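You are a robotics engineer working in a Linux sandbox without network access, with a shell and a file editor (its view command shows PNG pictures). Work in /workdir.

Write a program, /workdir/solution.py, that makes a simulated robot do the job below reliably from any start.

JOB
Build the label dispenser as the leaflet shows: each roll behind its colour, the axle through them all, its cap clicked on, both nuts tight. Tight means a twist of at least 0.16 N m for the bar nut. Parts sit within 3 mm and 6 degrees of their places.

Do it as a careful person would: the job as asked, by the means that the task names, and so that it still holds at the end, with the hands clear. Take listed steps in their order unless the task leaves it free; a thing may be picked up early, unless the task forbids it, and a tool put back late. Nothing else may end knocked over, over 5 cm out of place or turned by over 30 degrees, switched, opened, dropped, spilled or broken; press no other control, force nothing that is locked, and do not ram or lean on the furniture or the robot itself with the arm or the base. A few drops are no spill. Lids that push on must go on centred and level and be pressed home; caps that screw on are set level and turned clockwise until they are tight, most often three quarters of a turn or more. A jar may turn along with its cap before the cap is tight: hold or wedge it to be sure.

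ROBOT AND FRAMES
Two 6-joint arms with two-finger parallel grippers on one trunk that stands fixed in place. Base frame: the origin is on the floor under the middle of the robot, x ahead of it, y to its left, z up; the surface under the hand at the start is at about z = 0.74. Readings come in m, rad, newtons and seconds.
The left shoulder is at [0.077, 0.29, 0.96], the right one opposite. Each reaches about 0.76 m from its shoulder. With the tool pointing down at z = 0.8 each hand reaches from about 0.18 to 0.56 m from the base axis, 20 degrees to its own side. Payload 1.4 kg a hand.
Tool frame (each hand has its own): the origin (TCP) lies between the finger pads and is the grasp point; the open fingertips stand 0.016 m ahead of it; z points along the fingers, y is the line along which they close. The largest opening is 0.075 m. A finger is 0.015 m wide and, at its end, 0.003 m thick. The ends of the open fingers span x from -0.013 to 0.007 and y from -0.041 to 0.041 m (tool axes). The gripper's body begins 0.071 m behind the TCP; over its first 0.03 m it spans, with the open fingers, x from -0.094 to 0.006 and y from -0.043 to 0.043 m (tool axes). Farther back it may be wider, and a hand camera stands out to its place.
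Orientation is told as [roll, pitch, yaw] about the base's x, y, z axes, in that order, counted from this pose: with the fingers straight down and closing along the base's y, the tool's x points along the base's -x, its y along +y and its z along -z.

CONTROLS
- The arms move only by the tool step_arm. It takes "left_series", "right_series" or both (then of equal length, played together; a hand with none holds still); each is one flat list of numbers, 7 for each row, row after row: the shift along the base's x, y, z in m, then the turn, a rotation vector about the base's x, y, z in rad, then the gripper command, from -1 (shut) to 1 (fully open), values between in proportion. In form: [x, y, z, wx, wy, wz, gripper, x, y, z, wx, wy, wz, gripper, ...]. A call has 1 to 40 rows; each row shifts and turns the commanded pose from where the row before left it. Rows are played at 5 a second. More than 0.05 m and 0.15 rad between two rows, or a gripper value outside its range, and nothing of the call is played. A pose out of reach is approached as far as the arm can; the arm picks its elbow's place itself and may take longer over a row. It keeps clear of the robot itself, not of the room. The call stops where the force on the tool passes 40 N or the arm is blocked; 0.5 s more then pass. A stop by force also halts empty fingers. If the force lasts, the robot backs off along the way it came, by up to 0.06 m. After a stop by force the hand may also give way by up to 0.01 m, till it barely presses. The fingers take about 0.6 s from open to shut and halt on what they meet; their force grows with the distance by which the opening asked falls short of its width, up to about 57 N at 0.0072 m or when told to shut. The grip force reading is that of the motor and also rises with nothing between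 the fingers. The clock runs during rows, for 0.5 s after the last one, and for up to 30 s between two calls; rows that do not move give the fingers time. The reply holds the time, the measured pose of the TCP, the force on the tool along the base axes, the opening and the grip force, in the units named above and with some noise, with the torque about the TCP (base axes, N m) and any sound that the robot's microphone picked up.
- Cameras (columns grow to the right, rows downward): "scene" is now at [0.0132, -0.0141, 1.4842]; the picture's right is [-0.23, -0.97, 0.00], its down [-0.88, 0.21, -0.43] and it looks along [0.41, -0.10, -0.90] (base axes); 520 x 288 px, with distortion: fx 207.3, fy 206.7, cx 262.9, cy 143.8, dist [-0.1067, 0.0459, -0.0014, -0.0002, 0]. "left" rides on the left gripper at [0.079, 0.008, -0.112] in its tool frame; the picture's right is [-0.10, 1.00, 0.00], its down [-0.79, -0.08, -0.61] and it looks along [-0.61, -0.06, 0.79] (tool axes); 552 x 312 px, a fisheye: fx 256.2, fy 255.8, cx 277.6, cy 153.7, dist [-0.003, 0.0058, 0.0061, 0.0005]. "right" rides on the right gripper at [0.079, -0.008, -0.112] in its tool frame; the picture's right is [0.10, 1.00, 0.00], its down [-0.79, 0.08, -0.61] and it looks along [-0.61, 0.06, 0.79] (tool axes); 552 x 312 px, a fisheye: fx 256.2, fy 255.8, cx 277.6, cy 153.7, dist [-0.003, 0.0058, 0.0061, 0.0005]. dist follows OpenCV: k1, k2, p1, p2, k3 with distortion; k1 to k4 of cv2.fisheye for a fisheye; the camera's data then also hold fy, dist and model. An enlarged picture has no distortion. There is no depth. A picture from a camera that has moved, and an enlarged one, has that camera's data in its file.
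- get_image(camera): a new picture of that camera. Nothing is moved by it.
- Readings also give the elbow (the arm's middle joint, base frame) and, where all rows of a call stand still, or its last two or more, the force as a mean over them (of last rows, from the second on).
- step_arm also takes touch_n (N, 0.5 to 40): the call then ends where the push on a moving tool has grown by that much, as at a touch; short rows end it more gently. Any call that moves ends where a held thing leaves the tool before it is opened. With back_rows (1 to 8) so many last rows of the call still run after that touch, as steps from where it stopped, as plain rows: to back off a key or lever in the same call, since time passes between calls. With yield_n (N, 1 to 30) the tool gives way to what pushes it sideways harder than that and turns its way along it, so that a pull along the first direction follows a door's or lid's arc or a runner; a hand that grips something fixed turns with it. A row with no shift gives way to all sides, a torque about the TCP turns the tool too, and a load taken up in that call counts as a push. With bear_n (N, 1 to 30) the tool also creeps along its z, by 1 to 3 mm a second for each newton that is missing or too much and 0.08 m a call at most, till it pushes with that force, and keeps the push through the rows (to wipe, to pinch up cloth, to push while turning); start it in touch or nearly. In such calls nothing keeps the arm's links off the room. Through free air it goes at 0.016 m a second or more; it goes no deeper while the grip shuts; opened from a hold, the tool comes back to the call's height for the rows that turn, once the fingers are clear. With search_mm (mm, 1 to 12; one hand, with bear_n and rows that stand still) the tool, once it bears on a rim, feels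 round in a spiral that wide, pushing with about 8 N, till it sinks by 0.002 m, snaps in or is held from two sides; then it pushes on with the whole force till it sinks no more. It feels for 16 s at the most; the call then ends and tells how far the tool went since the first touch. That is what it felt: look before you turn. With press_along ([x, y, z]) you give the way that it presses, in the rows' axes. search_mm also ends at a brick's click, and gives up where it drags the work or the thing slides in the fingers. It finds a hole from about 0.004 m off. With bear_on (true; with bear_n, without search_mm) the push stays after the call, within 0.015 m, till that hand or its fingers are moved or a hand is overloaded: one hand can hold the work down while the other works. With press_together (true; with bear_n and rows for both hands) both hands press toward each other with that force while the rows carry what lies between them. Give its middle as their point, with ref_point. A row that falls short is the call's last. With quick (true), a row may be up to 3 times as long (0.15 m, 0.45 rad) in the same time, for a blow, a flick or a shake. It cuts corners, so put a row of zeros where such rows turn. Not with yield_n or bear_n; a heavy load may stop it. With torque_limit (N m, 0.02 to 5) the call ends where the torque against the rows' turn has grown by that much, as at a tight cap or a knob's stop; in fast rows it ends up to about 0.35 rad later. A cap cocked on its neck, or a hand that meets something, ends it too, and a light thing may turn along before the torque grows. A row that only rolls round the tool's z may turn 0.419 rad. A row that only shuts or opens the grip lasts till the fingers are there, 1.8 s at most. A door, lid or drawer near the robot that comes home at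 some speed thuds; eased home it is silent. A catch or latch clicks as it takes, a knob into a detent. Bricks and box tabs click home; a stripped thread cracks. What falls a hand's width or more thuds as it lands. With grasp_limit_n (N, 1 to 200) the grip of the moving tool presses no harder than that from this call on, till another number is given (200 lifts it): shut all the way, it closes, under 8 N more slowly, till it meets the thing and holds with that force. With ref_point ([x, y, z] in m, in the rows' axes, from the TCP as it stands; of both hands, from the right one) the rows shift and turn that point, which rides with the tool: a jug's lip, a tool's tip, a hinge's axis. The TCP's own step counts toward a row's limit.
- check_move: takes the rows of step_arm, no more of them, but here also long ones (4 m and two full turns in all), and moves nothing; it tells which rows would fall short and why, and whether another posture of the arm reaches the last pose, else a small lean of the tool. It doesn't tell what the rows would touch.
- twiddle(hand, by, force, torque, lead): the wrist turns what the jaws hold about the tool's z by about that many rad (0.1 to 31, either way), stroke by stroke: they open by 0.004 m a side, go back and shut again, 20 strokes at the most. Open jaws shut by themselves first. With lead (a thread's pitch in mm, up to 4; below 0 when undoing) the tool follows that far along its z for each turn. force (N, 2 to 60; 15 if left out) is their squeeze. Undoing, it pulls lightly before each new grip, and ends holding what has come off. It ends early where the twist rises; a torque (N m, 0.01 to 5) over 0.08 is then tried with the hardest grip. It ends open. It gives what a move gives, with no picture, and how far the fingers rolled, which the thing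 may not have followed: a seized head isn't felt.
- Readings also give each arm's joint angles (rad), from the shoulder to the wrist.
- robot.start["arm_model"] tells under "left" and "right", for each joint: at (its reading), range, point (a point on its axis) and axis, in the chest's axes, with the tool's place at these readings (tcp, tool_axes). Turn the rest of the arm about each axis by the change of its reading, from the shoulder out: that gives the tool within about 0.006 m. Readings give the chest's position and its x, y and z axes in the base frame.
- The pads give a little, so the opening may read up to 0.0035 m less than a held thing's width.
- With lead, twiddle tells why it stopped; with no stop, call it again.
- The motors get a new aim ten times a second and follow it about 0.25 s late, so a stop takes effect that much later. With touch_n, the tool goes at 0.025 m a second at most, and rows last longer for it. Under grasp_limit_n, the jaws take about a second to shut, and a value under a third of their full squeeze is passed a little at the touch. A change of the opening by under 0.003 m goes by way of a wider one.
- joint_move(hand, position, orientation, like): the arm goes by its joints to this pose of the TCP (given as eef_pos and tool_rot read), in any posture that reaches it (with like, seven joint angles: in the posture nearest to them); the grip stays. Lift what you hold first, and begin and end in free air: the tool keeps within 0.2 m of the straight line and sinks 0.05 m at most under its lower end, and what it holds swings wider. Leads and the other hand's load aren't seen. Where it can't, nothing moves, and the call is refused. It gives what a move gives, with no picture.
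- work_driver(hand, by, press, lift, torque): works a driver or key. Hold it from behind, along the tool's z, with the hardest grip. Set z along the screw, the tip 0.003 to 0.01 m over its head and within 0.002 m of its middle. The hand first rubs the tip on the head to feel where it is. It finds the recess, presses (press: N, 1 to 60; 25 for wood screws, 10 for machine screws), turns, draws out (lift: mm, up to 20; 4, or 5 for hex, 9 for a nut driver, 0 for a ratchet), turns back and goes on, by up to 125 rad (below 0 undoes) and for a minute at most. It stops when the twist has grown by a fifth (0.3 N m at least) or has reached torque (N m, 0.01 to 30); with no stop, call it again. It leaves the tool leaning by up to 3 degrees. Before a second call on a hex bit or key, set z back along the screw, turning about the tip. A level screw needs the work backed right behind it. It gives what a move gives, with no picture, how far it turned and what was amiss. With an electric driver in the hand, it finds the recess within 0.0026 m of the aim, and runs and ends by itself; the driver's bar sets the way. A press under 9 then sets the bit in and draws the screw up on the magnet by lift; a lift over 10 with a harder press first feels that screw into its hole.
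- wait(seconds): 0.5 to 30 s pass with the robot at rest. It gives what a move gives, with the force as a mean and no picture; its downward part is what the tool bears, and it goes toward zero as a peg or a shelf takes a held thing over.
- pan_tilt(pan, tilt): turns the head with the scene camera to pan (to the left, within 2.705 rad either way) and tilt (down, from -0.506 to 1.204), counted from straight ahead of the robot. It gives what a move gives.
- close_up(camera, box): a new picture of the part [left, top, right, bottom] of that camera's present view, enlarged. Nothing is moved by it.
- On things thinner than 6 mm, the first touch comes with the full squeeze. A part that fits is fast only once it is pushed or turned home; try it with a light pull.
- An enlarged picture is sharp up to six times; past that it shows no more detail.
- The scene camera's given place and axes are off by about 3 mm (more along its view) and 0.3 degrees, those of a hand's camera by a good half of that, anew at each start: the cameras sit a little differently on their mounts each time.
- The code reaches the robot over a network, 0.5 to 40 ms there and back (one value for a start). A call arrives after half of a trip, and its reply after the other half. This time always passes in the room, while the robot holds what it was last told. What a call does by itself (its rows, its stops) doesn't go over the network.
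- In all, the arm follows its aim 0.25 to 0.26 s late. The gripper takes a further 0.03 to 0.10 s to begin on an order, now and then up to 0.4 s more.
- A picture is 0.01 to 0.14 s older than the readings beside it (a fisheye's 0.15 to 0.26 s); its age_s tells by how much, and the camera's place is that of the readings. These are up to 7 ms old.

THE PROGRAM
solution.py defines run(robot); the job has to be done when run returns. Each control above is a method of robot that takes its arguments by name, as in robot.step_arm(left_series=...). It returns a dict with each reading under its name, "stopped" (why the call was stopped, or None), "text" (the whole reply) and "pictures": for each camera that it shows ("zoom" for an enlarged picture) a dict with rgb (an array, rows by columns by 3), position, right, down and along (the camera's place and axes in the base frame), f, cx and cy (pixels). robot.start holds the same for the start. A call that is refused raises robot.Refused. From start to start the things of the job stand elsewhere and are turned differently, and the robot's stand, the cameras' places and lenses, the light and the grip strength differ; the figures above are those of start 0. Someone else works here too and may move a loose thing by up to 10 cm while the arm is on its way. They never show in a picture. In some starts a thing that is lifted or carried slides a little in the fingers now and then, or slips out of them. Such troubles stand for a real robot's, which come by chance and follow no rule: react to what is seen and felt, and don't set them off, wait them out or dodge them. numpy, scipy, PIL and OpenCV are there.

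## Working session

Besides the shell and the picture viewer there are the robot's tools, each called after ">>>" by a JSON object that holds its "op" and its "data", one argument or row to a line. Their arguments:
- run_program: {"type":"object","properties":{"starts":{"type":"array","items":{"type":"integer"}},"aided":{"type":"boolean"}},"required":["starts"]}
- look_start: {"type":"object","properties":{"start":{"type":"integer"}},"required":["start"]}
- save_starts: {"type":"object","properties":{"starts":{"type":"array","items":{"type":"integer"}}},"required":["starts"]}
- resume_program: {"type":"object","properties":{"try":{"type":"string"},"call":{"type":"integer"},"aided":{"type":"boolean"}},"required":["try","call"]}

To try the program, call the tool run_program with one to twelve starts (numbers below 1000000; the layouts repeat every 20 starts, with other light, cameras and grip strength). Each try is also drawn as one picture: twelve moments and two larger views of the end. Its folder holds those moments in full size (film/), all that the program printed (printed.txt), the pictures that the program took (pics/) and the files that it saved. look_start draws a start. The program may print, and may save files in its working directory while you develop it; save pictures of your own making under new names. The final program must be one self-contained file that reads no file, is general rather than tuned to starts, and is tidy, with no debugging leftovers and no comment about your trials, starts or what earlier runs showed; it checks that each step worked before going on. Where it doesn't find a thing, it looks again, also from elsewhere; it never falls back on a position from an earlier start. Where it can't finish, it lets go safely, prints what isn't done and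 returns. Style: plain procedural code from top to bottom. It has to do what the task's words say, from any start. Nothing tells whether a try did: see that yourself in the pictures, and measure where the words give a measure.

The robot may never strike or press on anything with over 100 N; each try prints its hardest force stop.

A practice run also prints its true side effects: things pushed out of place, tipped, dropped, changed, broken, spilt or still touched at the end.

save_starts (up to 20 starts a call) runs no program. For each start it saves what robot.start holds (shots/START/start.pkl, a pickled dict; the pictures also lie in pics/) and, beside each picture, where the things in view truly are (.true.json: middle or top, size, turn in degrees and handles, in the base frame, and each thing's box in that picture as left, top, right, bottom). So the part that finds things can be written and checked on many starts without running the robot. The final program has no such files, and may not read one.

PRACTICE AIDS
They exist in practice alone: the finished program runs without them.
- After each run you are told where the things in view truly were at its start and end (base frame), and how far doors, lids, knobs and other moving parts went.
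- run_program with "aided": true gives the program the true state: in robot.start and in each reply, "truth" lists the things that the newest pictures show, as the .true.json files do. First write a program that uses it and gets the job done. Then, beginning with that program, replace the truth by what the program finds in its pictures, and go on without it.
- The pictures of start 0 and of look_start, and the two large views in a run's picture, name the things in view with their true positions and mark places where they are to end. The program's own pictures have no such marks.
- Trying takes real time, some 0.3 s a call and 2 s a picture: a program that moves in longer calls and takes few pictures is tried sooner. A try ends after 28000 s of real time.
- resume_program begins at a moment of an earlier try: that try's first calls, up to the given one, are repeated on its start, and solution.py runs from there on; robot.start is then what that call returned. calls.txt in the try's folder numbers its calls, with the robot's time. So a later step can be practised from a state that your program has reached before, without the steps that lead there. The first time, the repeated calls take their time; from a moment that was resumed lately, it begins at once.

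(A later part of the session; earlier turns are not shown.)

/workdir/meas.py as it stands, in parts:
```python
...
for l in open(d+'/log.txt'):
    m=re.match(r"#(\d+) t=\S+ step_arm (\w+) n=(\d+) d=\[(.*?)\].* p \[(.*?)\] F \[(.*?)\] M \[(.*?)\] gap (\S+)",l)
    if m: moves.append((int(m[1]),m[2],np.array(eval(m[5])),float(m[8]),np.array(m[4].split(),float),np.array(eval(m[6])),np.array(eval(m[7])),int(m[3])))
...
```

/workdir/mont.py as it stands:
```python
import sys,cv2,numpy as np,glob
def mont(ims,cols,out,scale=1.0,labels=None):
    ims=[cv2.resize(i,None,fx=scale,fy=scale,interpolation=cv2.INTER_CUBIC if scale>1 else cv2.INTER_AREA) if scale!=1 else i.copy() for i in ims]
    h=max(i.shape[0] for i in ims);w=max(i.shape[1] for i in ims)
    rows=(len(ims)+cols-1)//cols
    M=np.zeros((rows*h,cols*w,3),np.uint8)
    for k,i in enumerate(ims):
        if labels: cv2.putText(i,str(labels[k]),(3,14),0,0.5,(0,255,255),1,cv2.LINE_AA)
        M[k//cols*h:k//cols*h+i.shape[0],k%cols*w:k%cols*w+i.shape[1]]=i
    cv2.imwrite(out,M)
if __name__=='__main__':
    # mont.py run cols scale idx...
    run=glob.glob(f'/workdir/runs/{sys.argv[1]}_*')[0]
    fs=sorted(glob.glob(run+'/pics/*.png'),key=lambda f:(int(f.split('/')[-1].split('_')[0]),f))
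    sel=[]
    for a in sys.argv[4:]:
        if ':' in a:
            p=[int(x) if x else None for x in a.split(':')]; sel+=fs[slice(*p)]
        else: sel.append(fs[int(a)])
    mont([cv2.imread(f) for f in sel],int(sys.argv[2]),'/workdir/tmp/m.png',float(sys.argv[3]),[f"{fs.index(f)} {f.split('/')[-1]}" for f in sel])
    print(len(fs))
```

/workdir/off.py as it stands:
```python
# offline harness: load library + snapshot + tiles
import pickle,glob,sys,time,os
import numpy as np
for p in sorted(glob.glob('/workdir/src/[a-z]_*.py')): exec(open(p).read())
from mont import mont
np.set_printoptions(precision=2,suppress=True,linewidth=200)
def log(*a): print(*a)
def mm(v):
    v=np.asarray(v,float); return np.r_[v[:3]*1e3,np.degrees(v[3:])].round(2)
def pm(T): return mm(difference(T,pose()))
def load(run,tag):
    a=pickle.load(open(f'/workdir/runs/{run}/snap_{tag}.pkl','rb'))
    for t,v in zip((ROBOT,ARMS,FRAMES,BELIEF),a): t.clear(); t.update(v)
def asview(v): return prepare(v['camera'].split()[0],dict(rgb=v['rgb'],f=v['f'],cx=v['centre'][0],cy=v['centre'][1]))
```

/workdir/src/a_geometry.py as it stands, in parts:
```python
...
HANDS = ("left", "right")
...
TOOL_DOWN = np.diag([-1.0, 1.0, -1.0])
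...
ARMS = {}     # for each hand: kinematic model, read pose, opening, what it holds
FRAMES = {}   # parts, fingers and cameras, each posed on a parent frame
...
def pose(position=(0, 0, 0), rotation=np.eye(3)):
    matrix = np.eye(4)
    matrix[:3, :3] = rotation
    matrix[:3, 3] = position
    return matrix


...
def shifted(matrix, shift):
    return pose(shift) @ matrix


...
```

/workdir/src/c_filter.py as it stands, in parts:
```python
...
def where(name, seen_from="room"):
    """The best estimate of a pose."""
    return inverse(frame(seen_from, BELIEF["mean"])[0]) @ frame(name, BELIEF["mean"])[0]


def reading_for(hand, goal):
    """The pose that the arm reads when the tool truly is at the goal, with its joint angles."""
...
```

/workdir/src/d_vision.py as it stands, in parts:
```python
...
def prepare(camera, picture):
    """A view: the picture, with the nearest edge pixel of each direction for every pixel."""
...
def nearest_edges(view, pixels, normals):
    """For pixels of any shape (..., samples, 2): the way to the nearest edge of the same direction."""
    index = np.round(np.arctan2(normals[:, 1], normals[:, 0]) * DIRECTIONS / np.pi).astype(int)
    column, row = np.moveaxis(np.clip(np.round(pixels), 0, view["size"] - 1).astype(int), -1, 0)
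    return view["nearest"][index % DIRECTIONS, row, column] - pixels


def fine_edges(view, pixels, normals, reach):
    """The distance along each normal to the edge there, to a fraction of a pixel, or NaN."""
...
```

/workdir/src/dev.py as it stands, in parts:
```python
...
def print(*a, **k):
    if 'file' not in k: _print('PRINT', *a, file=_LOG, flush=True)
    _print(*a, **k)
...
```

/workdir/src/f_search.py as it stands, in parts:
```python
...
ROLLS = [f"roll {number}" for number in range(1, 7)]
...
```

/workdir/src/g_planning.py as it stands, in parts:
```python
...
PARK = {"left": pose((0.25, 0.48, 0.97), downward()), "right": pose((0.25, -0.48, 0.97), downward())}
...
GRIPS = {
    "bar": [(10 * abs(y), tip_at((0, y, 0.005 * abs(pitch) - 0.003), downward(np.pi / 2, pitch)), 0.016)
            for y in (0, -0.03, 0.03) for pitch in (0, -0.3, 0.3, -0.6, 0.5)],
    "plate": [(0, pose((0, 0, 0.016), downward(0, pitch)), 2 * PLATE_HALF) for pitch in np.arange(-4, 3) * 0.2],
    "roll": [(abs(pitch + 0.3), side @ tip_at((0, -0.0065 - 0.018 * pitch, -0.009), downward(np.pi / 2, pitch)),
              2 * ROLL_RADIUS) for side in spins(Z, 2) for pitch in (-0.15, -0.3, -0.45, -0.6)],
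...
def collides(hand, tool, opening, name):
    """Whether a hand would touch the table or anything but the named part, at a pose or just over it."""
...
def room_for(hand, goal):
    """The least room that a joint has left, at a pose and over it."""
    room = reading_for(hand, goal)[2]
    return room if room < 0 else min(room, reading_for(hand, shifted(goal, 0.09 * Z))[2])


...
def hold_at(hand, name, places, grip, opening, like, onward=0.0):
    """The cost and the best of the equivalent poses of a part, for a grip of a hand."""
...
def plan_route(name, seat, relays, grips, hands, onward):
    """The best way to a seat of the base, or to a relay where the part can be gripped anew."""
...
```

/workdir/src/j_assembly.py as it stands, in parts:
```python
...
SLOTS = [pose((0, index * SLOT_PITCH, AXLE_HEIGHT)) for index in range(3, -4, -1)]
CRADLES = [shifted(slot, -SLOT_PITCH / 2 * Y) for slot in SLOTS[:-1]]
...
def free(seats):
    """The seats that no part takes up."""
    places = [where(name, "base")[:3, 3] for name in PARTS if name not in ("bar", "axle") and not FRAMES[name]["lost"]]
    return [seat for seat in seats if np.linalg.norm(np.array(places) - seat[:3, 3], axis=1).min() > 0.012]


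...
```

View /workdir/tmp/m.png

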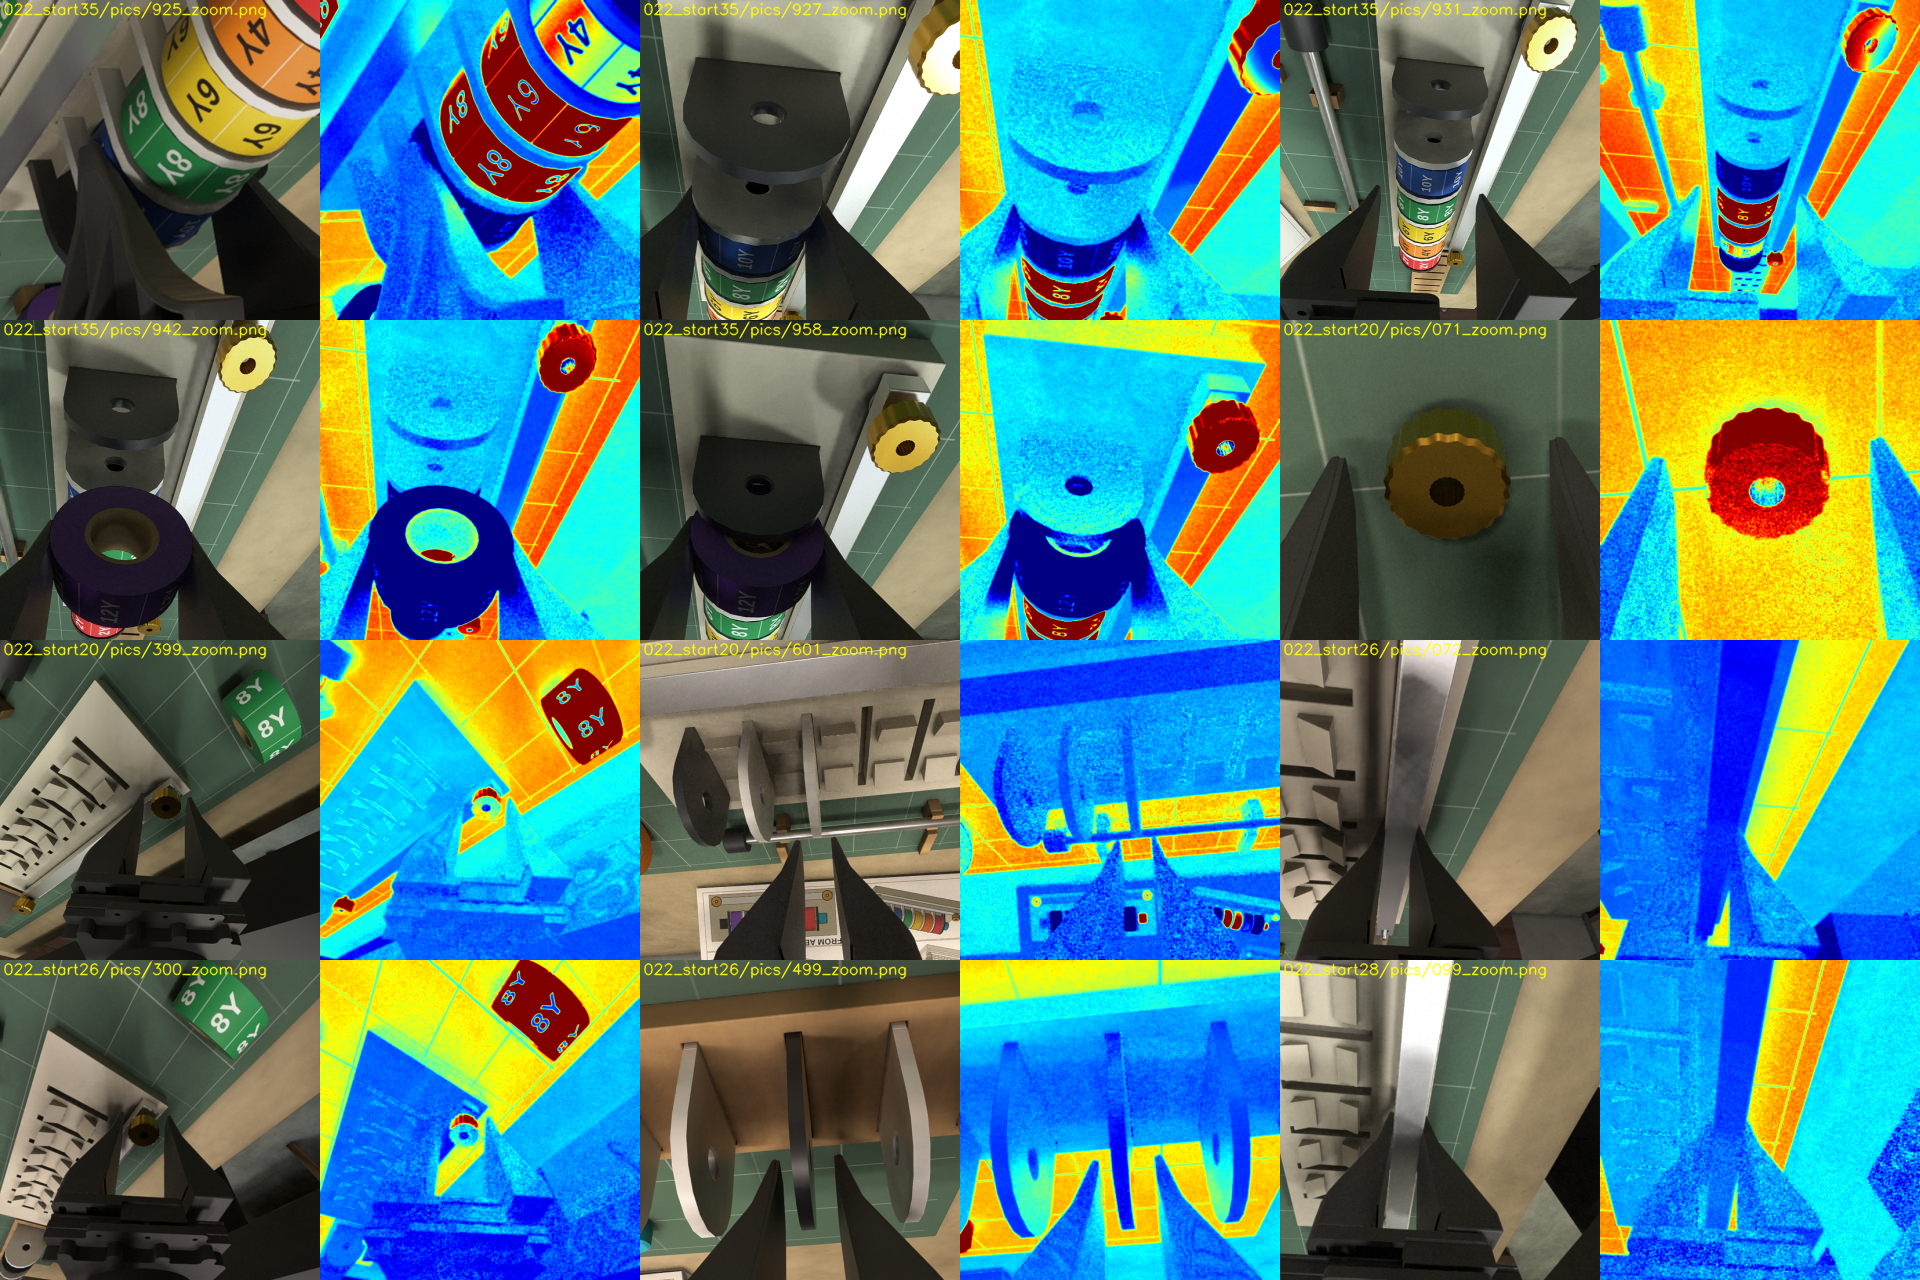

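```bash
cd /workdir && grep -n -A7 '>> feel_along' runs/022_start20/log.txt | grep -E '#|feel_along ->|at \[' | sed -n 1,110p | sed -E 's/step_arm //; s/ M \[.*//; s/ +/ /g' | cut -c1-150
```

```text
217-#41 t=79.6 right n=3 d=[-0.05 -0.05 -4. 0. 0. 0. ] p [0.2747, -0.096, 0.8058] F [-0.3, -1.7, 0.2]
218-#42 t=80.7 right n=3 d=[-0.05 -0.05 -4. 0. 0. 0. ] p [0.2748, -0.0964, 0.8025] F [1.0, -1.0, -0.2]
219-#43 t=81.8 right n=3 d=[-0.05 -0.05 -4. 0. 0. 0. ] p [0.2751, -0.0964, 0.7986] F [0.0, 0.3, 0.7]
220-#44 t=83.0 right n=3 d=[-0.05 -0.05 -4. 0. 0. 0. ] p [0.2749, -0.0963, 0.7948] F [0.3, -0.5, 0.1]
221-#45 t=84.1 right n=3 d=[-0.05 -0.05 -4. 0. 0. 0. ] p [0.2749, -0.0963, 0.7904] F [0.1, -0.1, 0.7]
222-#46 t=85.2 right n=3 d=[-0.05 -0.05 -4. 0. 0. 0. ] p [0.2751, -0.0962, 0.7868] F [-0.4, -0.4, 0.7]
223-#47 t=86.3 right n=3 d=[-0.05 -0.05 -4. 0. 0. 0. ] p [0.2753, -0.0965, 0.7848] F [-0.3, -1.6, 9.7]
283-#79 t=119.6 left n=3 d=[-0. 0. -4. 0. 0. 0.] p [0.2755, 0.0179, 0.82] F [0.1, 0.9, 0.3]
284-#80 t=120.8 left n=3 d=[-0. 0. -4. 0. 0. 0.] p [0.2762, 0.0188, 0.8175] F [-0.8, 1.1, 5.4]
285-#81 t=121.9 left n=3 d=[-0. 0. -4. 0. 0. 0.] p [0.2758, 0.0189, 0.8165] F [-1.2, 2.6, 15.4]
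286-#82 t=123.0 left n=3 d=[-0. 0. -4. 0. 0. 0.] p [0.2752, 0.0189, 0.8156] F [1.4, 3.0, 23.5]
287- feel_along -> 7.31
559-#243 t=384.7 left n=3 d=[ 0.02 -0.03 -4. 0. 0. 0. ] p [0.2711, -0.111, 0.8159] F [1.4, -3.0, -0.6]
560-#244 t=385.8 left n=3 d=[ 0.02 -0.03 -4. 0. 0. 0. ] p [0.2713, -0.1107, 0.8137] F [-2.2, 5.3, 2.3]
561-#245 t=386.9 left n=3 d=[ 0.02 -0.03 -4. 0. 0. 0. ] p [0.2715, -0.1102, 0.813] F [0.8, -2.2, 10.0]
562- feel_along -> 6.84
565- at [0.3 1.11 1.02 0.1 0.09 0.12]
612-#272 t=418.9 right n=3 d=[-0.06 -0.03 -4. 0. 0. 0. ] p [0.2774, -0.2275, 0.8149] F [-0.3, 0.3, 1.4]
613-#273 t=420.1 right n=3 d=[-0.06 -0.03 -4. 0. 0. 0. ] p [0.277, -0.228, 0.8126] F [-1.7, -0.5, 10.9]
614-#274 t=421.2 right n=3 d=[-0.06 -0.03 -4. 0. 0. 0. ] p [0.2768, -0.2286, 0.8113] F [-3.6, 1.6, 24.0]
615-#275 t=422.3 right n=3 d=[-0.06 -0.03 -4. 0. 0. 0. ] p [0.2736, -0.2306, 0.8079] F [-6.3, 4.4, 33.8]
616- feel_along -> 0.0
813-#389 t=639.6 right n=3 d=[-0.05 -0.01 -4. 0. 0. 0. ] p [0.3313, -0.2002, 0.8275] F [-0.6, 0.2, 0.9]
814-#390 t=640.7 right n=3 d=[-0.05 -0.01 -4. 0. 0. 0. ] p [0.3313, -0.1994, 0.8236] F [-0.1, -0.3, 1.4]
815-#391 t=641.8 right n=3 d=[-0.05 -0.01 -4. 0. 0. 0. ] p [0.3312, -0.1993, 0.8188] F [0.0, 0.2, 1.3]
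816-#392 t=642.9 right n=3 d=[-0.05 -0.01 -4. 0. 0. 0. ] p [0.3312, -0.1996, 0.8148] F [-0.3, -0.1, 1.9]
817-#393 t=644.1 right n=3 d=[-0.05 -0.01 -4. 0. 0. 0. ] p [0.3308, -0.1999, 0.8133] F [-3.4, -1.3, 13.0]
818-#394 t=645.2 right n=3 d=[-0.05 -0.01 -4. 0. 0. 0. ] p [0.3312, -0.2, 0.8118] F [-4.3, -1.2, 26.7]
819-#395 t=646.3 right n=3 d=[-0.05 -0.01 -4. 0. 0. 0. ] p [0.3303, -0.2002, 0.8089] F [-7.7, -2.1, 32.1]
867-#416 t=663.6 right n=3 d=[-0.03 -0. -4. 0. 0. 0. ] p [0.3317, -0.1993, 0.8281] F [-1.2, -0.9, 1.5]
868-#417 t=664.7 right n=3 d=[-0.03 -0. -4. 0. 0. 0. ] p [0.3321, -0.1993, 0.8245] F [0.7, -0.2, 1.2]
869-#418 t=665.8 right n=3 d=[-0.03 -0. -4. 0. 0. 0. ] p [0.3322, -0.1997, 0.82] F [-0.1, 0.2, 0.9]
870-#419 t=666.9 right n=3 d=[-0.03 -0. -4. 0. 0. 0. ] p [0.3322, -0.1997, 0.8161] F [-1.1, 0.0, 2.1]
871-#420 t=668.0 right n=3 d=[-0.03 -0. -4. 0. 0. 0. ] p [0.3321, -0.1998, 0.8153] F [0.9, 0.1, 10.6]
872-#421 t=669.2 right n=3 d=[-0.03 -0. -4. 0. 0. 0. ] p [0.3315, -0.1996, 0.8142] F [5.1, 0.4, 19.1]
873- feel_along -> 5.86
927-#448 t=699.0 left n=3 d=[ 0.02 -0.02 -4. 0. 0. 0. ] p [0.3305, -0.0093, 0.8337] F [-1.2, 2.0, 0.6]
928-#449 t=700.1 left n=3 d=[ 0.02 -0.02 -4. 0. 0. 0. ] p [0.3298, -0.0083, 0.8286] F [-2.2, 2.6, 1.1]
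929-#450 t=701.2 left n=3 d=[ 0.02 -0.02 -4. 0. 0. 0. ] p [0.3295, -0.0087, 0.8252] F [0.0, 1.7, 1.6]
930-#451 t=702.3 left n=3 d=[ 0.02 -0.02 -4. 0. 0. 0. ] p [0.3301, -0.0084, 0.8214] F [-0.3, -0.1, 0.9]
931-#452 t=703.4 left n=3 d=[ 0.02 -0.02 -4. 0. 0. 0. ] p [0.3296, -0.0083, 0.8205] F [-1.1, 1.4, 8.5]
932-#453 t=704.5 left n=3 d=[ 0.02 -0.02 -4. 0. 0. 0. ] p [0.3294, -0.0082, 0.8196] F [0.7, -0.7, 16.0]
933- feel_along -> 6.49
991-#482 t=736.7 right n=3 d=[-0.03 -0.01 -4. 0. 0. 0. ] p [0.3324, -0.1645, 0.8304] F [-0.7, 1.0, 1.2]
992-#483 t=737.8 right n=3 d=[-0.03 -0.01 -4. 0. 0. 0. ] p [0.3323, -0.1648, 0.8263] F [0.3, 1.0, 2.0]
993-#484 t=739.0 right n=3 d=[-0.03 -0.01 -4. 0. 0. 0. ] p [0.3321, -0.1648, 0.8222] F [-1.5, -0.6, 2.6]
994-#485 t=740.1 right n=3 d=[-0.03 -0.01 -4. 0. 0. 0. ] p [0.3322, -0.1652, 0.8185] F [0.0, 0.1, 1.3]
995-#486 t=741.2 right n=3 d=[-0.03 -0.01 -4. 0. 0. 0. ] p [0.3322, -0.1652, 0.8162] F [-0.9, 0.7, 10.5]
996-#487 t=742.3 right n=3 d=[-0.03 -0.01 -4. 0. 0. 0. ] p [0.332, -0.165, 0.815] F [-5.3, -1.6, 25.2]
997-#488 t=743.4 right n=3 d=[-0.03 -0.01 -4. 0. 0. 0. ] p [0.3311, -0.1657, 0.8115] F [-5.0, -1.8, 30.1]
1045-#509 t=760.8 right n=3 d=[-0.02 -0. -4. 0. 0. 0. ] p [0.3309, -0.1649, 0.8283] F [-0.4, 0.6, 1.2]
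1046-#510 t=761.9 right n=3 d=[-0.02 -0. -4. 0. 0. 0. ] p [0.3312, -0.1649, 0.8248] F [-0.5, -0.1, 2.0]
1047-#511 t=763.0 right n=3 d=[-0.02 -0. -4. 0. 0. 0. ] p [0.3311, -0.1648, 0.82] F [-1.3, 0.7, 1.5]
1048-#512 t=764.1 right n=3 d=[-0.02 -0. -4. 0. 0. 0. ] p [0.331, -0.1646, 0.8162] F [1.1, 0.1, 0.4]
1049-#513 t=765.3 right n=3 d=[-0.02 -0. -4. 0. 0. 0. ] p [0.3309, -0.1648, 0.815] F [2.0, 0.6, 9.7]
1050-#514 t=766.4 right n=3 d=[-0.02 -0. -4. 0. 0. 0. ] p [0.3304, -0.1649, 0.8141] F [3.3, 1.1, 20.7]
1051- feel_along -> 5.78
1108-#542 t=796.1 left n=3 d=[ 0.03 -0.05 -4. 0. 0. 0. ] p [0.3267, -0.1465, 0.8397] F [1.0, 0.4, 2.0]
1109-#543 t=797.3 left n=3 d=[ 0.03 -0.05 -4. 0. 0. 0. ] p [0.3259, -0.1461, 0.8351] F [-0.6, 2.1, 1.1]
1110-#544 t=798.4 left n=3 d=[ 0.03 -0.05 -4. 0. 0. 0. ] p [0.3257, -0.1461, 0.8307] F [-0.7, 1.2, 1.6]
1111-#545 t=799.5 left n=3 d=[ 0.03 -0.05 -4. 0. 0. 0. ] p [0.3257, -0.1462, 0.8272] F [-1.2, 1.9, 0.4]
1112-#546 t=800.6 left n=3 d=[ 0.03 -0.05 -4. 0. 0. 0. ] p [0.3262, -0.1464, 0.8253] F [2.3, -4.1, 5.0]
1113-#547 t=801.8 left n=3 d=[ 0.03 -0.05 -4. 0. 0. 0. ] p [0.3263, -0.1461, 0.824] F [2.0, -3.1, 11.8]
1114-#548 t=802.9 left n=3 d=[ 0.03 -0.05 -4. 0. 0. 0. ] p [0.3257, -0.1461, 0.8233] F [0.8, -2.8, 14.6]
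1170-#574 t=828.1 left n=3 d=[ 0.03 -0.04 -4. 0. 0. 0. ] p [0.3264, -0.1129, 0.8397] F [0.4, -1.8, 0.9]
1171-#575 t=829.2 left n=3 d=[ 0.03 -0.04 -4. 0. 0. 0. ] p [0.3264, -0.112, 0.8362] F [0.0, 0.3, 1.4]
1172-#576 t=830.3 left n=3 d=[ 0.03 -0.04 -4. 0. 0. 0. ] p [0.3261, -0.1116, 0.8326] F [-0.1, 0.1, 1.6]
1173-#577 t=831.5 left n=3 d=[ 0.03 -0.04 -4. 0. 0. 0. ] p [0.3264, -0.1119, 0.8284] F [-0.1, -0.2, 1.1]
1174-#578 t=832.6 left n=3 d=[ 0.03 -0.04 -4. 0. 0. 0. ] p [0.3261, -0.1122, 0.8254] F [-0.1, 0.1, 3.8]
1175-#579 t=833.7 left n=3 d=[ 0.03 -0.04 -4. 0. 0. 0. ] p [0.3256, -0.1121, 0.8243] F [1.4, -2.6, 10.3]
1176- feel_along -> 5.83
1223-#601 t=857.6 left n=3 d=[ 0.03 -0.04 -4. 0. 0. 0. ] p [0.3266, -0.0778, 0.8372] F [1.0, 1.1, 2.1]
1224-#602 t=858.7 left n=3 d=[ 0.03 -0.04 -4. 0. 0. 0. ] p [0.3266, -0.0777, 0.8327] F [-1.7, 2.8, -0.3]
1225-#603 t=859.8 left n=3 d=[ 0.03 -0.04 -4. 0. 0. 0. ] p [0.3268, -0.0775, 0.8294] F [-0.7, 1.5, -0.7]
1226-#604 t=860.9 left n=3 d=[ 0.03 -0.04 -4. 0. 0. 0. ] p [0.3269, -0.0777, 0.826] F [0.2, 1.0, 3.9]
1227-#605 t=862.0 left n=3 d=[ 0.03 -0.04 -4. 0. 0. 0. ] p [0.3266, -0.0772, 0.8253] F [2.6, -2.0, 10.2]
1228-#606 t=863.2 left n=3 d=[ 0.03 -0.04 -4. 0. 0. 0. ] p [0.3262, -0.0773, 0.8245] F [2.9, -2.2, 14.9]
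1229- feel_along -> 7.17
1276-#628 t=886.7 left n=3 d=[ 0.03 -0.03 -4. 0. 0. 0. ] p [0.3307, -0.0414, 0.8389] F [-2.5, 2.6, 0.4]
1277-#629 t=887.9 left n=3 d=[ 0.03 -0.03 -4. 0. 0. 0. ] p [0.3305, -0.0416, 0.8362] F [-1.6, 1.5, 2.2]
1278-#630 t=889.0 left n=3 d=[ 0.03 -0.03 -4. 0. 0. 0. ] p [0.3302, -0.0419, 0.8321] F [-1.0, 0.0, 1.1]
1279-#631 t=890.1 left n=3 d=[ 0.03 -0.03 -4. 0. 0. 0. ] p [0.3307, -0.0413, 0.8287] F [-0.3, -0.6, 0.6]
1280-#632 t=891.2 left n=3 d=[ 0.03 -0.03 -4. 0. 0. 0. ] p [0.3305, -0.0415, 0.8272] F [-0.6, 2.5, 6.8]
1281-#633 t=892.3 left n=3 d=[ 0.03 -0.03 -4. 0. 0. 0. ] p [0.3304, -0.0411, 0.8267] F [1.3, -2.3, 14.7]
1282- feel_along -> 7.02
1331-#657 t=930.6 right n=3 d=[-0.01 0. -6. 0. 0. 0. ] p [0.3317, -0.1786, 0.8569] F [-0.3, -0.1, 1.5]
1332-#658 t=931.8 right n=3 d=[-0.01 0. -6. 0. 0. 0. ] p [0.3321, -0.1786, 0.8512] F [0.3, -0.5, 1.3]
1333-#659 t=932.9 right n=3 d=[-0.01 0. -6. 0. 0. 0. ] p [0.3321, -0.1785, 0.8448] F [-0.8, -0.1, 0.7]
1334-#660 t=934.0 right n=3 d=[-0.01 0. -6. 0. 0. 0. ] p [0.3321, -0.1784, 0.8392] F [0.2, -0.3, 1.0]
1335-#661 t=935.1 right n=3 d=[-0.01 0. -6. 0. 0. 0. ] p [0.3321, -0.1784, 0.8336] F [-0.5, -0.5, 0.7]
1336-#662 t=936.2 right n=3 d=[-0.01 0. -6. 0. 0. 0. ] p [0.3321, -0.1789, 0.8277] F [-0.5, 0.6, 1.1]
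1337- feel_along -> 0.0
1344-#664 t=937.5 right n=3 d=[-0.01 0. -4. 0. 0. 0. ] p [0.332, -0.1788, 0.8238] F [0.8, -0.8, 0.9]
1345-#665 t=938.7 right n=3 d=[-0.01 0. -4. 0. 0. 0. ] p [0.3324, -0.1783, 0.8201] F [-0.5, 0.5, 1.4]
1346-#666 t=939.8 right n=3 d=[-0.01 0. -4. 0. 0. 0. ] p [0.3315, -0.179, 0.8152] F [-0.9, 0.0, 1.2]
1347-#667 t=940.9 right n=3 d=[-0.01 0. -4. 0. 0. 0. ] p [0.3322, -0.179, 0.8106] F [-2.3, -0.4, 0.9]
1348-#668 t=942.0 right n=3 d=[-0.01 0. -4. 0. 0. 0. ] p [0.3314, -0.1792, 0.8072] F [-0.3, 0.2, 2.0]
1349-#669 t=943.1 right n=3 d=[-0.01 0. -4. 0. 0. 0. ] p [0.3314, -0.1786, 0.8053] F [0.7, 0.1, 8.6]
1350-#670 t=944.3 right n=3 d=[-0.01 0. -4. 0. 0. 0. ] p [0.3315, -0.1786, 0.8046] F [2.8, 0.1, 13.8]
1404-#698 t=976.2 right n=4 d=[-0. 0. -6. 0. 0. 0.] p [0.3276, -0.0181, 0.8598] F [0.3, -1.3, 1.2]
1405-#699 t=977.6 right n=4 d=[-0. 0. -6. 0. 0. 0.] p [0.3282, -0.0171, 0.8548] F [0.2, 0.2, 2.5]
1406-#700 t=978.9 right n=4 d=[-0. 0. -6. 0. 0. 0.] p [0.3279, -0.0172, 0.8478] F [-1.3, -1.3, 1.3]
1407-#701 t=980.2 right n=4 d=[-0. 0. -6. 0. 0. 0.] p [0.328, -0.0176, 0.842] F [-2.1, -1.6, -0.3]
1408-#702 t=981.5 right n=4 d=[-0. 0. -6. 0. 0. 0.] p [0.3282, -0.0177, 0.8367] F [0.0, -0.4, 1.4]
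1409-#703 t=982.9 right n=4 d=[-0. 0. -6. 0. 0. 0.] p [0.3276, -0.0176, 0.8303] F [-2.4, -1.1, 0.9]
1410- feel_along -> 0.0
1421-#707 t=985.3 right n=3 d=[-0.01 -0. -4. 0. 0. 0. ] p [0.3277, -0.0167, 0.823] F [-0.2, -1.5, 2.1]
1422-#708 t=986.4 right n=3 d=[-0.01 -0. -4. 0. 0. 0. ] p [0.3276, -0.0168, 0.8196] F [-0.1, -0.8, 1.0]
1423-#709 t=987.5 right n=3 d=[-0.01 -0. -4. 0. 0. 0. ] p [0.3279, -0.0168, 0.8153] F [-1.1, -1.2, 0.3]
1424-#710 t=988.6 right n=3 d=[-0.01 -0. -4. 0. 0. 0. ] p [0.3272, -0.0179, 0.8103] F [-2.8, -2.4, 0.6]
```

```bash
cd /workdir && ls runs/022_start20/snap* runs/022_start26/snap* runs/022_start28/snap* | tr '\n' ' '; grep -n 'PRINT' runs/022_start2*/log.txt | cut -c1-150; grep -n -B12 -m1 'does not reach' runs/022_start26/log.txt | cut -c1-220
```

```text
runs/022_start20/snap_s0.pkl runs/022_start20/snap_s1.pkl runs/022_start20/snap_s10.pkl runs/022_start20/snap_s11.pkl runs/022_start20/snap_s12.pkl runs/022_start20/snap_s13.pkl runs/022_start20/snap_s14.pkl runs/022_start20/snap_s2.pkl runs/022_start20/snap_s3.pkl runs/022_start20/snap_s4.pkl runs/022_start20/snap_s5.pkl runs/022_start20/snap_s6.pkl runs/022_start20/snap_s7.pkl runs/022_start20/snap_s8.pkl runs/022_start20/snap_s9.pkl runs/022_start26/snap_s0.pkl runs/022_start26/snap_s1.pkl runs/022_start26/snap_s2.pkl runs/022_start26/snap_s3.pkl runs/022_start26/snap_s4.pkl runs/022_start26/snap_s5.pkl runs/022_start26/snap_s6.pkl runs/022_start26/snap_s7.pkl runs/022_start28/snap_s0.pkl runs/022_start28/snap_s1.pkl runs/022_start28/snap_s2.pkl runs/022_start20/log.txt:505:PRINT Trying again: the nut 2 is not where it was.
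runs/022_start20/log.txt:831:PRINT Trying again: the end plate 2 does not sit right.
runs/022_start20/log.txt:1009:PRINT Trying again: the divider 2 does not sit right.
runs/022_start20/log.txt:1745:PRINT Trying again: the roll 4 is not seen between the fingers.
runs/022_start20/log.txt:1821:PRINT Trying again: no hand can take the roll 5 to its place.
runs/022_start20/log.txt:1826:PRINT Trying again: no hand can take the roll 5 to its place.
runs/022_start20/log.txt:1831:PRINT Trying again: no hand can take the roll 5 to its place.
runs/022_start20/log.txt:1836:PRINT Trying again: no hand can take the roll 5 to its place.
runs/022_start20/log.txt:1841:PRINT Giving up: no hand can take the roll 5 to its place.
runs/022_start20/log.txt:1846:PRINT Not done: roll 5, roll 6, axle, cap.
runs/022_start26/log.txt:855:PRINT Trying again: the end plate 2 is not where it was.
runs/022_start26/log.txt:1076:PRINT Trying again: the left hand does not reach its goal.
runs/022_start26/log.txt:1081:PRINT Trying again: the left hand does not reach its goal.
runs/022_start26/log.txt:1086:PRINT Trying again: the left hand does not reach its goal.
runs/022_start26/log.txt:1091:PRINT Trying again: the left hand does not reach its goal.
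runs/022_start26/log.txt:1096:PRINT Giving up: the left hand does not reach its goal.
runs/022_start26/log.txt:1119:PRINT Not done: divider 4, divider 3, divider 5, roll 1, roll 2, roll 3, roll 4, roll 5, roll 6, axle, cap.
runs/022_start28/log.txt:324:PRINT Trying again: the nut 1 is not where it was.
runs/022_start28/log.txt:340:PRINT Trying again: the nut 1 is not where it was.
runs/022_start28/log.txt:354:PRINT Trying again: the nut 1 is not where it was.
runs/022_start28/log.txt:600:PRINT Trying again: the nut 2 is not where it was.
runs/022_start28/log.txt:615:PRINT Trying again: the nut 2 is not where it was.
runs/022_start28/log.txt:625:PRINT Trying again: no hand can take the nut 2 to its place.
runs/022_start28/log.txt:630:PRINT Trying again: no hand can take the nut 2 to its place.
runs/022_start28/log.txt:635:PRINT Giving up: no hand can take the nut 2 to its place.
runs/022_start28/log.txt:638:PRINT Not done: right nut, end plate 2, end plate 1, divider 5, divider 1, divider 2, divider 4, divider 3, roll 1, roll 
1064-#549 t=802.2 step_arm left n=3 d=[ -2.13  -0.1  -24.88  -0.19   0.34  -0.18]  p [0.4068, 0.1898, 0.8488] F [-0.4, -0.7, 1.4] M [0.04, 0.0, 0.07] gap 0.0213 
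1065->> steer left . . 0.003
1066-   fit446 divider 4 ['l'] ok 0.819 149 1.28 moved [-2.3  1.1 -0.8  0.1  0.5  0. ]
1067-   steer -> 1.16
1068-#551 t=803.9 step_arm left n=5 d=[ -0.85   0.56 -32.33   0.15  -0.03   0.04]  p [0.4063, 0.1892, 0.8156] F [-0.6, -0.1, 2.2] M [0.06, 0.05, 0.02] gap 0.0213 
1069->> steer left . . 0.0015 2
1070-   fit447 divider 4 ['l'] ok 0.839 155 0.824 moved [-0.5 -0.5 -0.6 -0.1 -0.  -0. ]
1071-   steer -> 0.71
1072-#553 t=805.1 step_arm left n=2 d=[0. 0. 0. 0. 0. 0.] {'grasp_limit_n': 200} p [0.4063, 0.1893, 0.8155] F [-0.7, -0.4, 2.2] M [0.06, 0.07, 0.0] gap 0.0043 
1073-#554 t=807.3 step_arm left n=8 d=[ 0.    0.   94.01  0.    0.    0.  ]  p [0.4046, 0.1888, 0.9045] F [0.1, 0.6, -2.1] M [0.01, -0.01, -0.03] gap 0.0043 
1074->> place left [ 0.  0. 30.  0.  0.  0.] 0.014
1075-#555 t=808.2 step_arm left n=2 d=[0.   0.   5.05 0.   0.   0.  ]  p [0.4049, 0.1891, 0.9097] F [0.6, 0.2, -2.0] M [0.0, -0.03, -0.03] gap 0.0043 
1076:PRINT Trying again: the left hand does not reach its goal.
```

```bash
cd /workdir && cp -r src src_bak3 && cat > t22.py <<'E'
exec(open('off.py').read())
load('022_start26','s7')
name='divider 4'
plan=plan_route(name,SLOTS[3],free(SLOTS),GRIPS['plate'],HANDS,0.0)
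h=plan['hand']; g=where('base')@plan['end']@plan['grip']
print(h,plan['cost'],pm(g@pose(rotation=TOOL_DOWN)))
for dz in (0,0.03,0.06,0.09,0.095,0.1,0.11,0.13):
    r,a,room=reading_for(h,shifted(g,dz*Z)); print(dz,a,room)
print(ARMS[h]['range'].T)
load('022_start20','s14')
name='roll 5'
print(pm(where(name)),pm(where('base')))
for n in ROLLS: print(n,FRAMES[n]['lost'],pm(where(n)))
for h in HANDS:
  for cost,grip,w in GRIPS['roll']:
    a=hold_at(h,name,[where(name)],grip,w+0.008,PARK[h]); b=hold_at(h,name,[where('base')@CRADLES[4]],grip,w,PARK[h])
    g=where(name)@grip
    print(h,round(cost,2),round(a[0],2),round(b[0],2),'room',round(room_for(h,g),2),collides(h,g,w+0.008,name))
E
python t22.py
```

```text
left 0.8422194901038078 [430.31 -94.96 816.82   0.14 -22.92   0.67]
0 [0.87 1.05 0.87 0.88 1.85 0.87] 0.6190233816653622
0.03 [0.87 1.02 0.81 0.97 1.85 0.87] 0.5583372113654553
0.06 [0.87 1.01 0.71 1.08 1.85 0.87] 0.4562247979289429
0.09 [0.86 1.03 0.55 1.22 1.84 0.87] 0.30428372215446875
0.095 [0.86 1.04 0.51 1.25 1.84 0.87] 0.26177129256118714
0.1 [0.86 1.05 0.46 1.28 1.84 0.87] 0.2133974493866423
0.11 [0.86 1.13 0.27 1.4  1.84 0.87] 0.023517202006908988
0.13 [0.86 1.   0.45 1.34 1.84 0.87] -1.0
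[[-2.58 -1.54  0.03 -1.54  0.03 -2.06]
 [ 3.02  2.06  3.05  1.54  3.11  2.06]]
[ 391.56 -476.15  779.54    0.05   -0.     -0.04] [ 327.41 -101.75  769.53   -0.      0.     -0.08]
roll 1 False [327.54 -16.75 799.53  -0.     0.    -0.08]
roll 2 False [327.49 -50.75 799.53  -0.     0.    -0.08]
roll 3 False [327.44 -84.75 799.53  -0.     0.    -0.08]
roll 4 False [ 327.39 -118.75  799.53   -0.      0.     -0.08]
roll 5 False [ 391.56 -476.15  779.54    0.05   -0.     -0.04]
roll 6 False [ 391.62 -396.34  779.36    0.13   -0.     -0.19]
left 0.15 inf inf room -1.0 False
left 0.0 inf inf room -1.0 False
left 0.15 inf inf room -1.0 False
left 0.3 inf inf room -1.0 False
left 0.15 inf inf room -1.0 False
left 0.0 inf 0.49 room -1.0 False
left 0.15 inf inf room -1.0 False
left 0.3 inf inf room -1.0 False
right 0.15 1.44 inf room 0.04 False
right 0.0 inf 0.41 room -0.03 False
right 0.15 inf inf room -0.12 False
right 0.3 inf inf room -0.22 False
right 0.15 0.34 inf room 0.61 False
right 0.0 0.41 inf room 0.69 False
right 0.15 0.53 inf room 0.77 False
right 0.3 0.69 inf room 0.84 False
```

```bash
cd /workdir && cat > t23.py <<'E'
exec(open('off.py').read())
import json
rng=np.random.default_rng(0)
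for run in sorted(glob.glob('runs/022_*')):
    fs=sorted(glob.glob(run+'/pics/*_zoom.png'),key=lambda f:int(f.split('/')[-1].split('_')[0]))
    out=[]
    for f in fs[::len(fs)//14]:
        j=json.load(open(f[:-4]+'.json'))
        rgb=cv2.imread(f)[...,::-1].copy()
        v=prepare('left',dict(rgb=rgb,f=1,cx=0,cy=0))
        px=rng.uniform(10,v['size']-10,(2000,2)); a=rng.uniform(0,7,2000); n=np.c_[np.cos(a),np.sin(a)]
        o=fine_edges(v,px,n,2)
        d=np.linalg.norm(nearest_edges(v,px,n),axis=1)
        out.append(f"{'s' if j['position'][2]>1.3 else 'h'}{j['f']:.0f}:{np.mean(np.abs(o)<1):.2f}/{np.mean(d<1.5):.2f}")
    print(run,' '.join(out))
E
python t23.py
```

```text
runs/022_start20 s644:0.04/0.03 h1899:0.04/0.03 h303:0.12/0.09 h293:0.11/0.08 h1698:0.07/0.03 h324:0.09/0.05 h509:0.11/0.04 h682:0.06/0.04 h1627:0.06/0.04 h661:0.09/0.07 h953:0.07/0.03 h1027:0.08/0.08 h2059:0.09/0.14 h610:0.05/0.03
runs/022_start26 s782:0.01/0.01 s757:0.03/0.03 h509:0.06/0.04 h2018:0.05/0.04 h312:0.09/0.05 h297:0.10/0.06 h472:0.08/0.06 h548:0.05/0.04 h331:0.09/0.05 h306:0.08/0.06 h810:0.06/0.04 s781:0.03/0.03 h942:0.05/0.03 h676:0.06/0.04 h411:0.12/0.05
runs/022_start28 s750:0.02/0.02 s757:0.08/0.05 h485:0.09/0.08 h422:0.08/0.07 h436:0.06/0.07 s750:0.03/0.02 s758:0.08/0.05 s759:0.12/0.08 s798:0.18/0.10 h539:0.06/0.06 h330:0.10/0.11 h320:0.10/0.09 h326:0.10/0.12 s780:0.08/0.05 s749:0.07/0.05
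runs/022_start35 s749:0.09/0.05 h1528:0.02/0.02 h311:0.09/0.06 h317:0.11/0.08 h678:0.06/0.04 h959:0.10/0.06 h832:0.05/0.03 h554:0.07/0.05 h802:0.05/0.06 h519:0.07/0.05 h2059:0.08/0.05 h515:0.08/0.06 h600:0.07/0.05 h694:0.09/0.06
```

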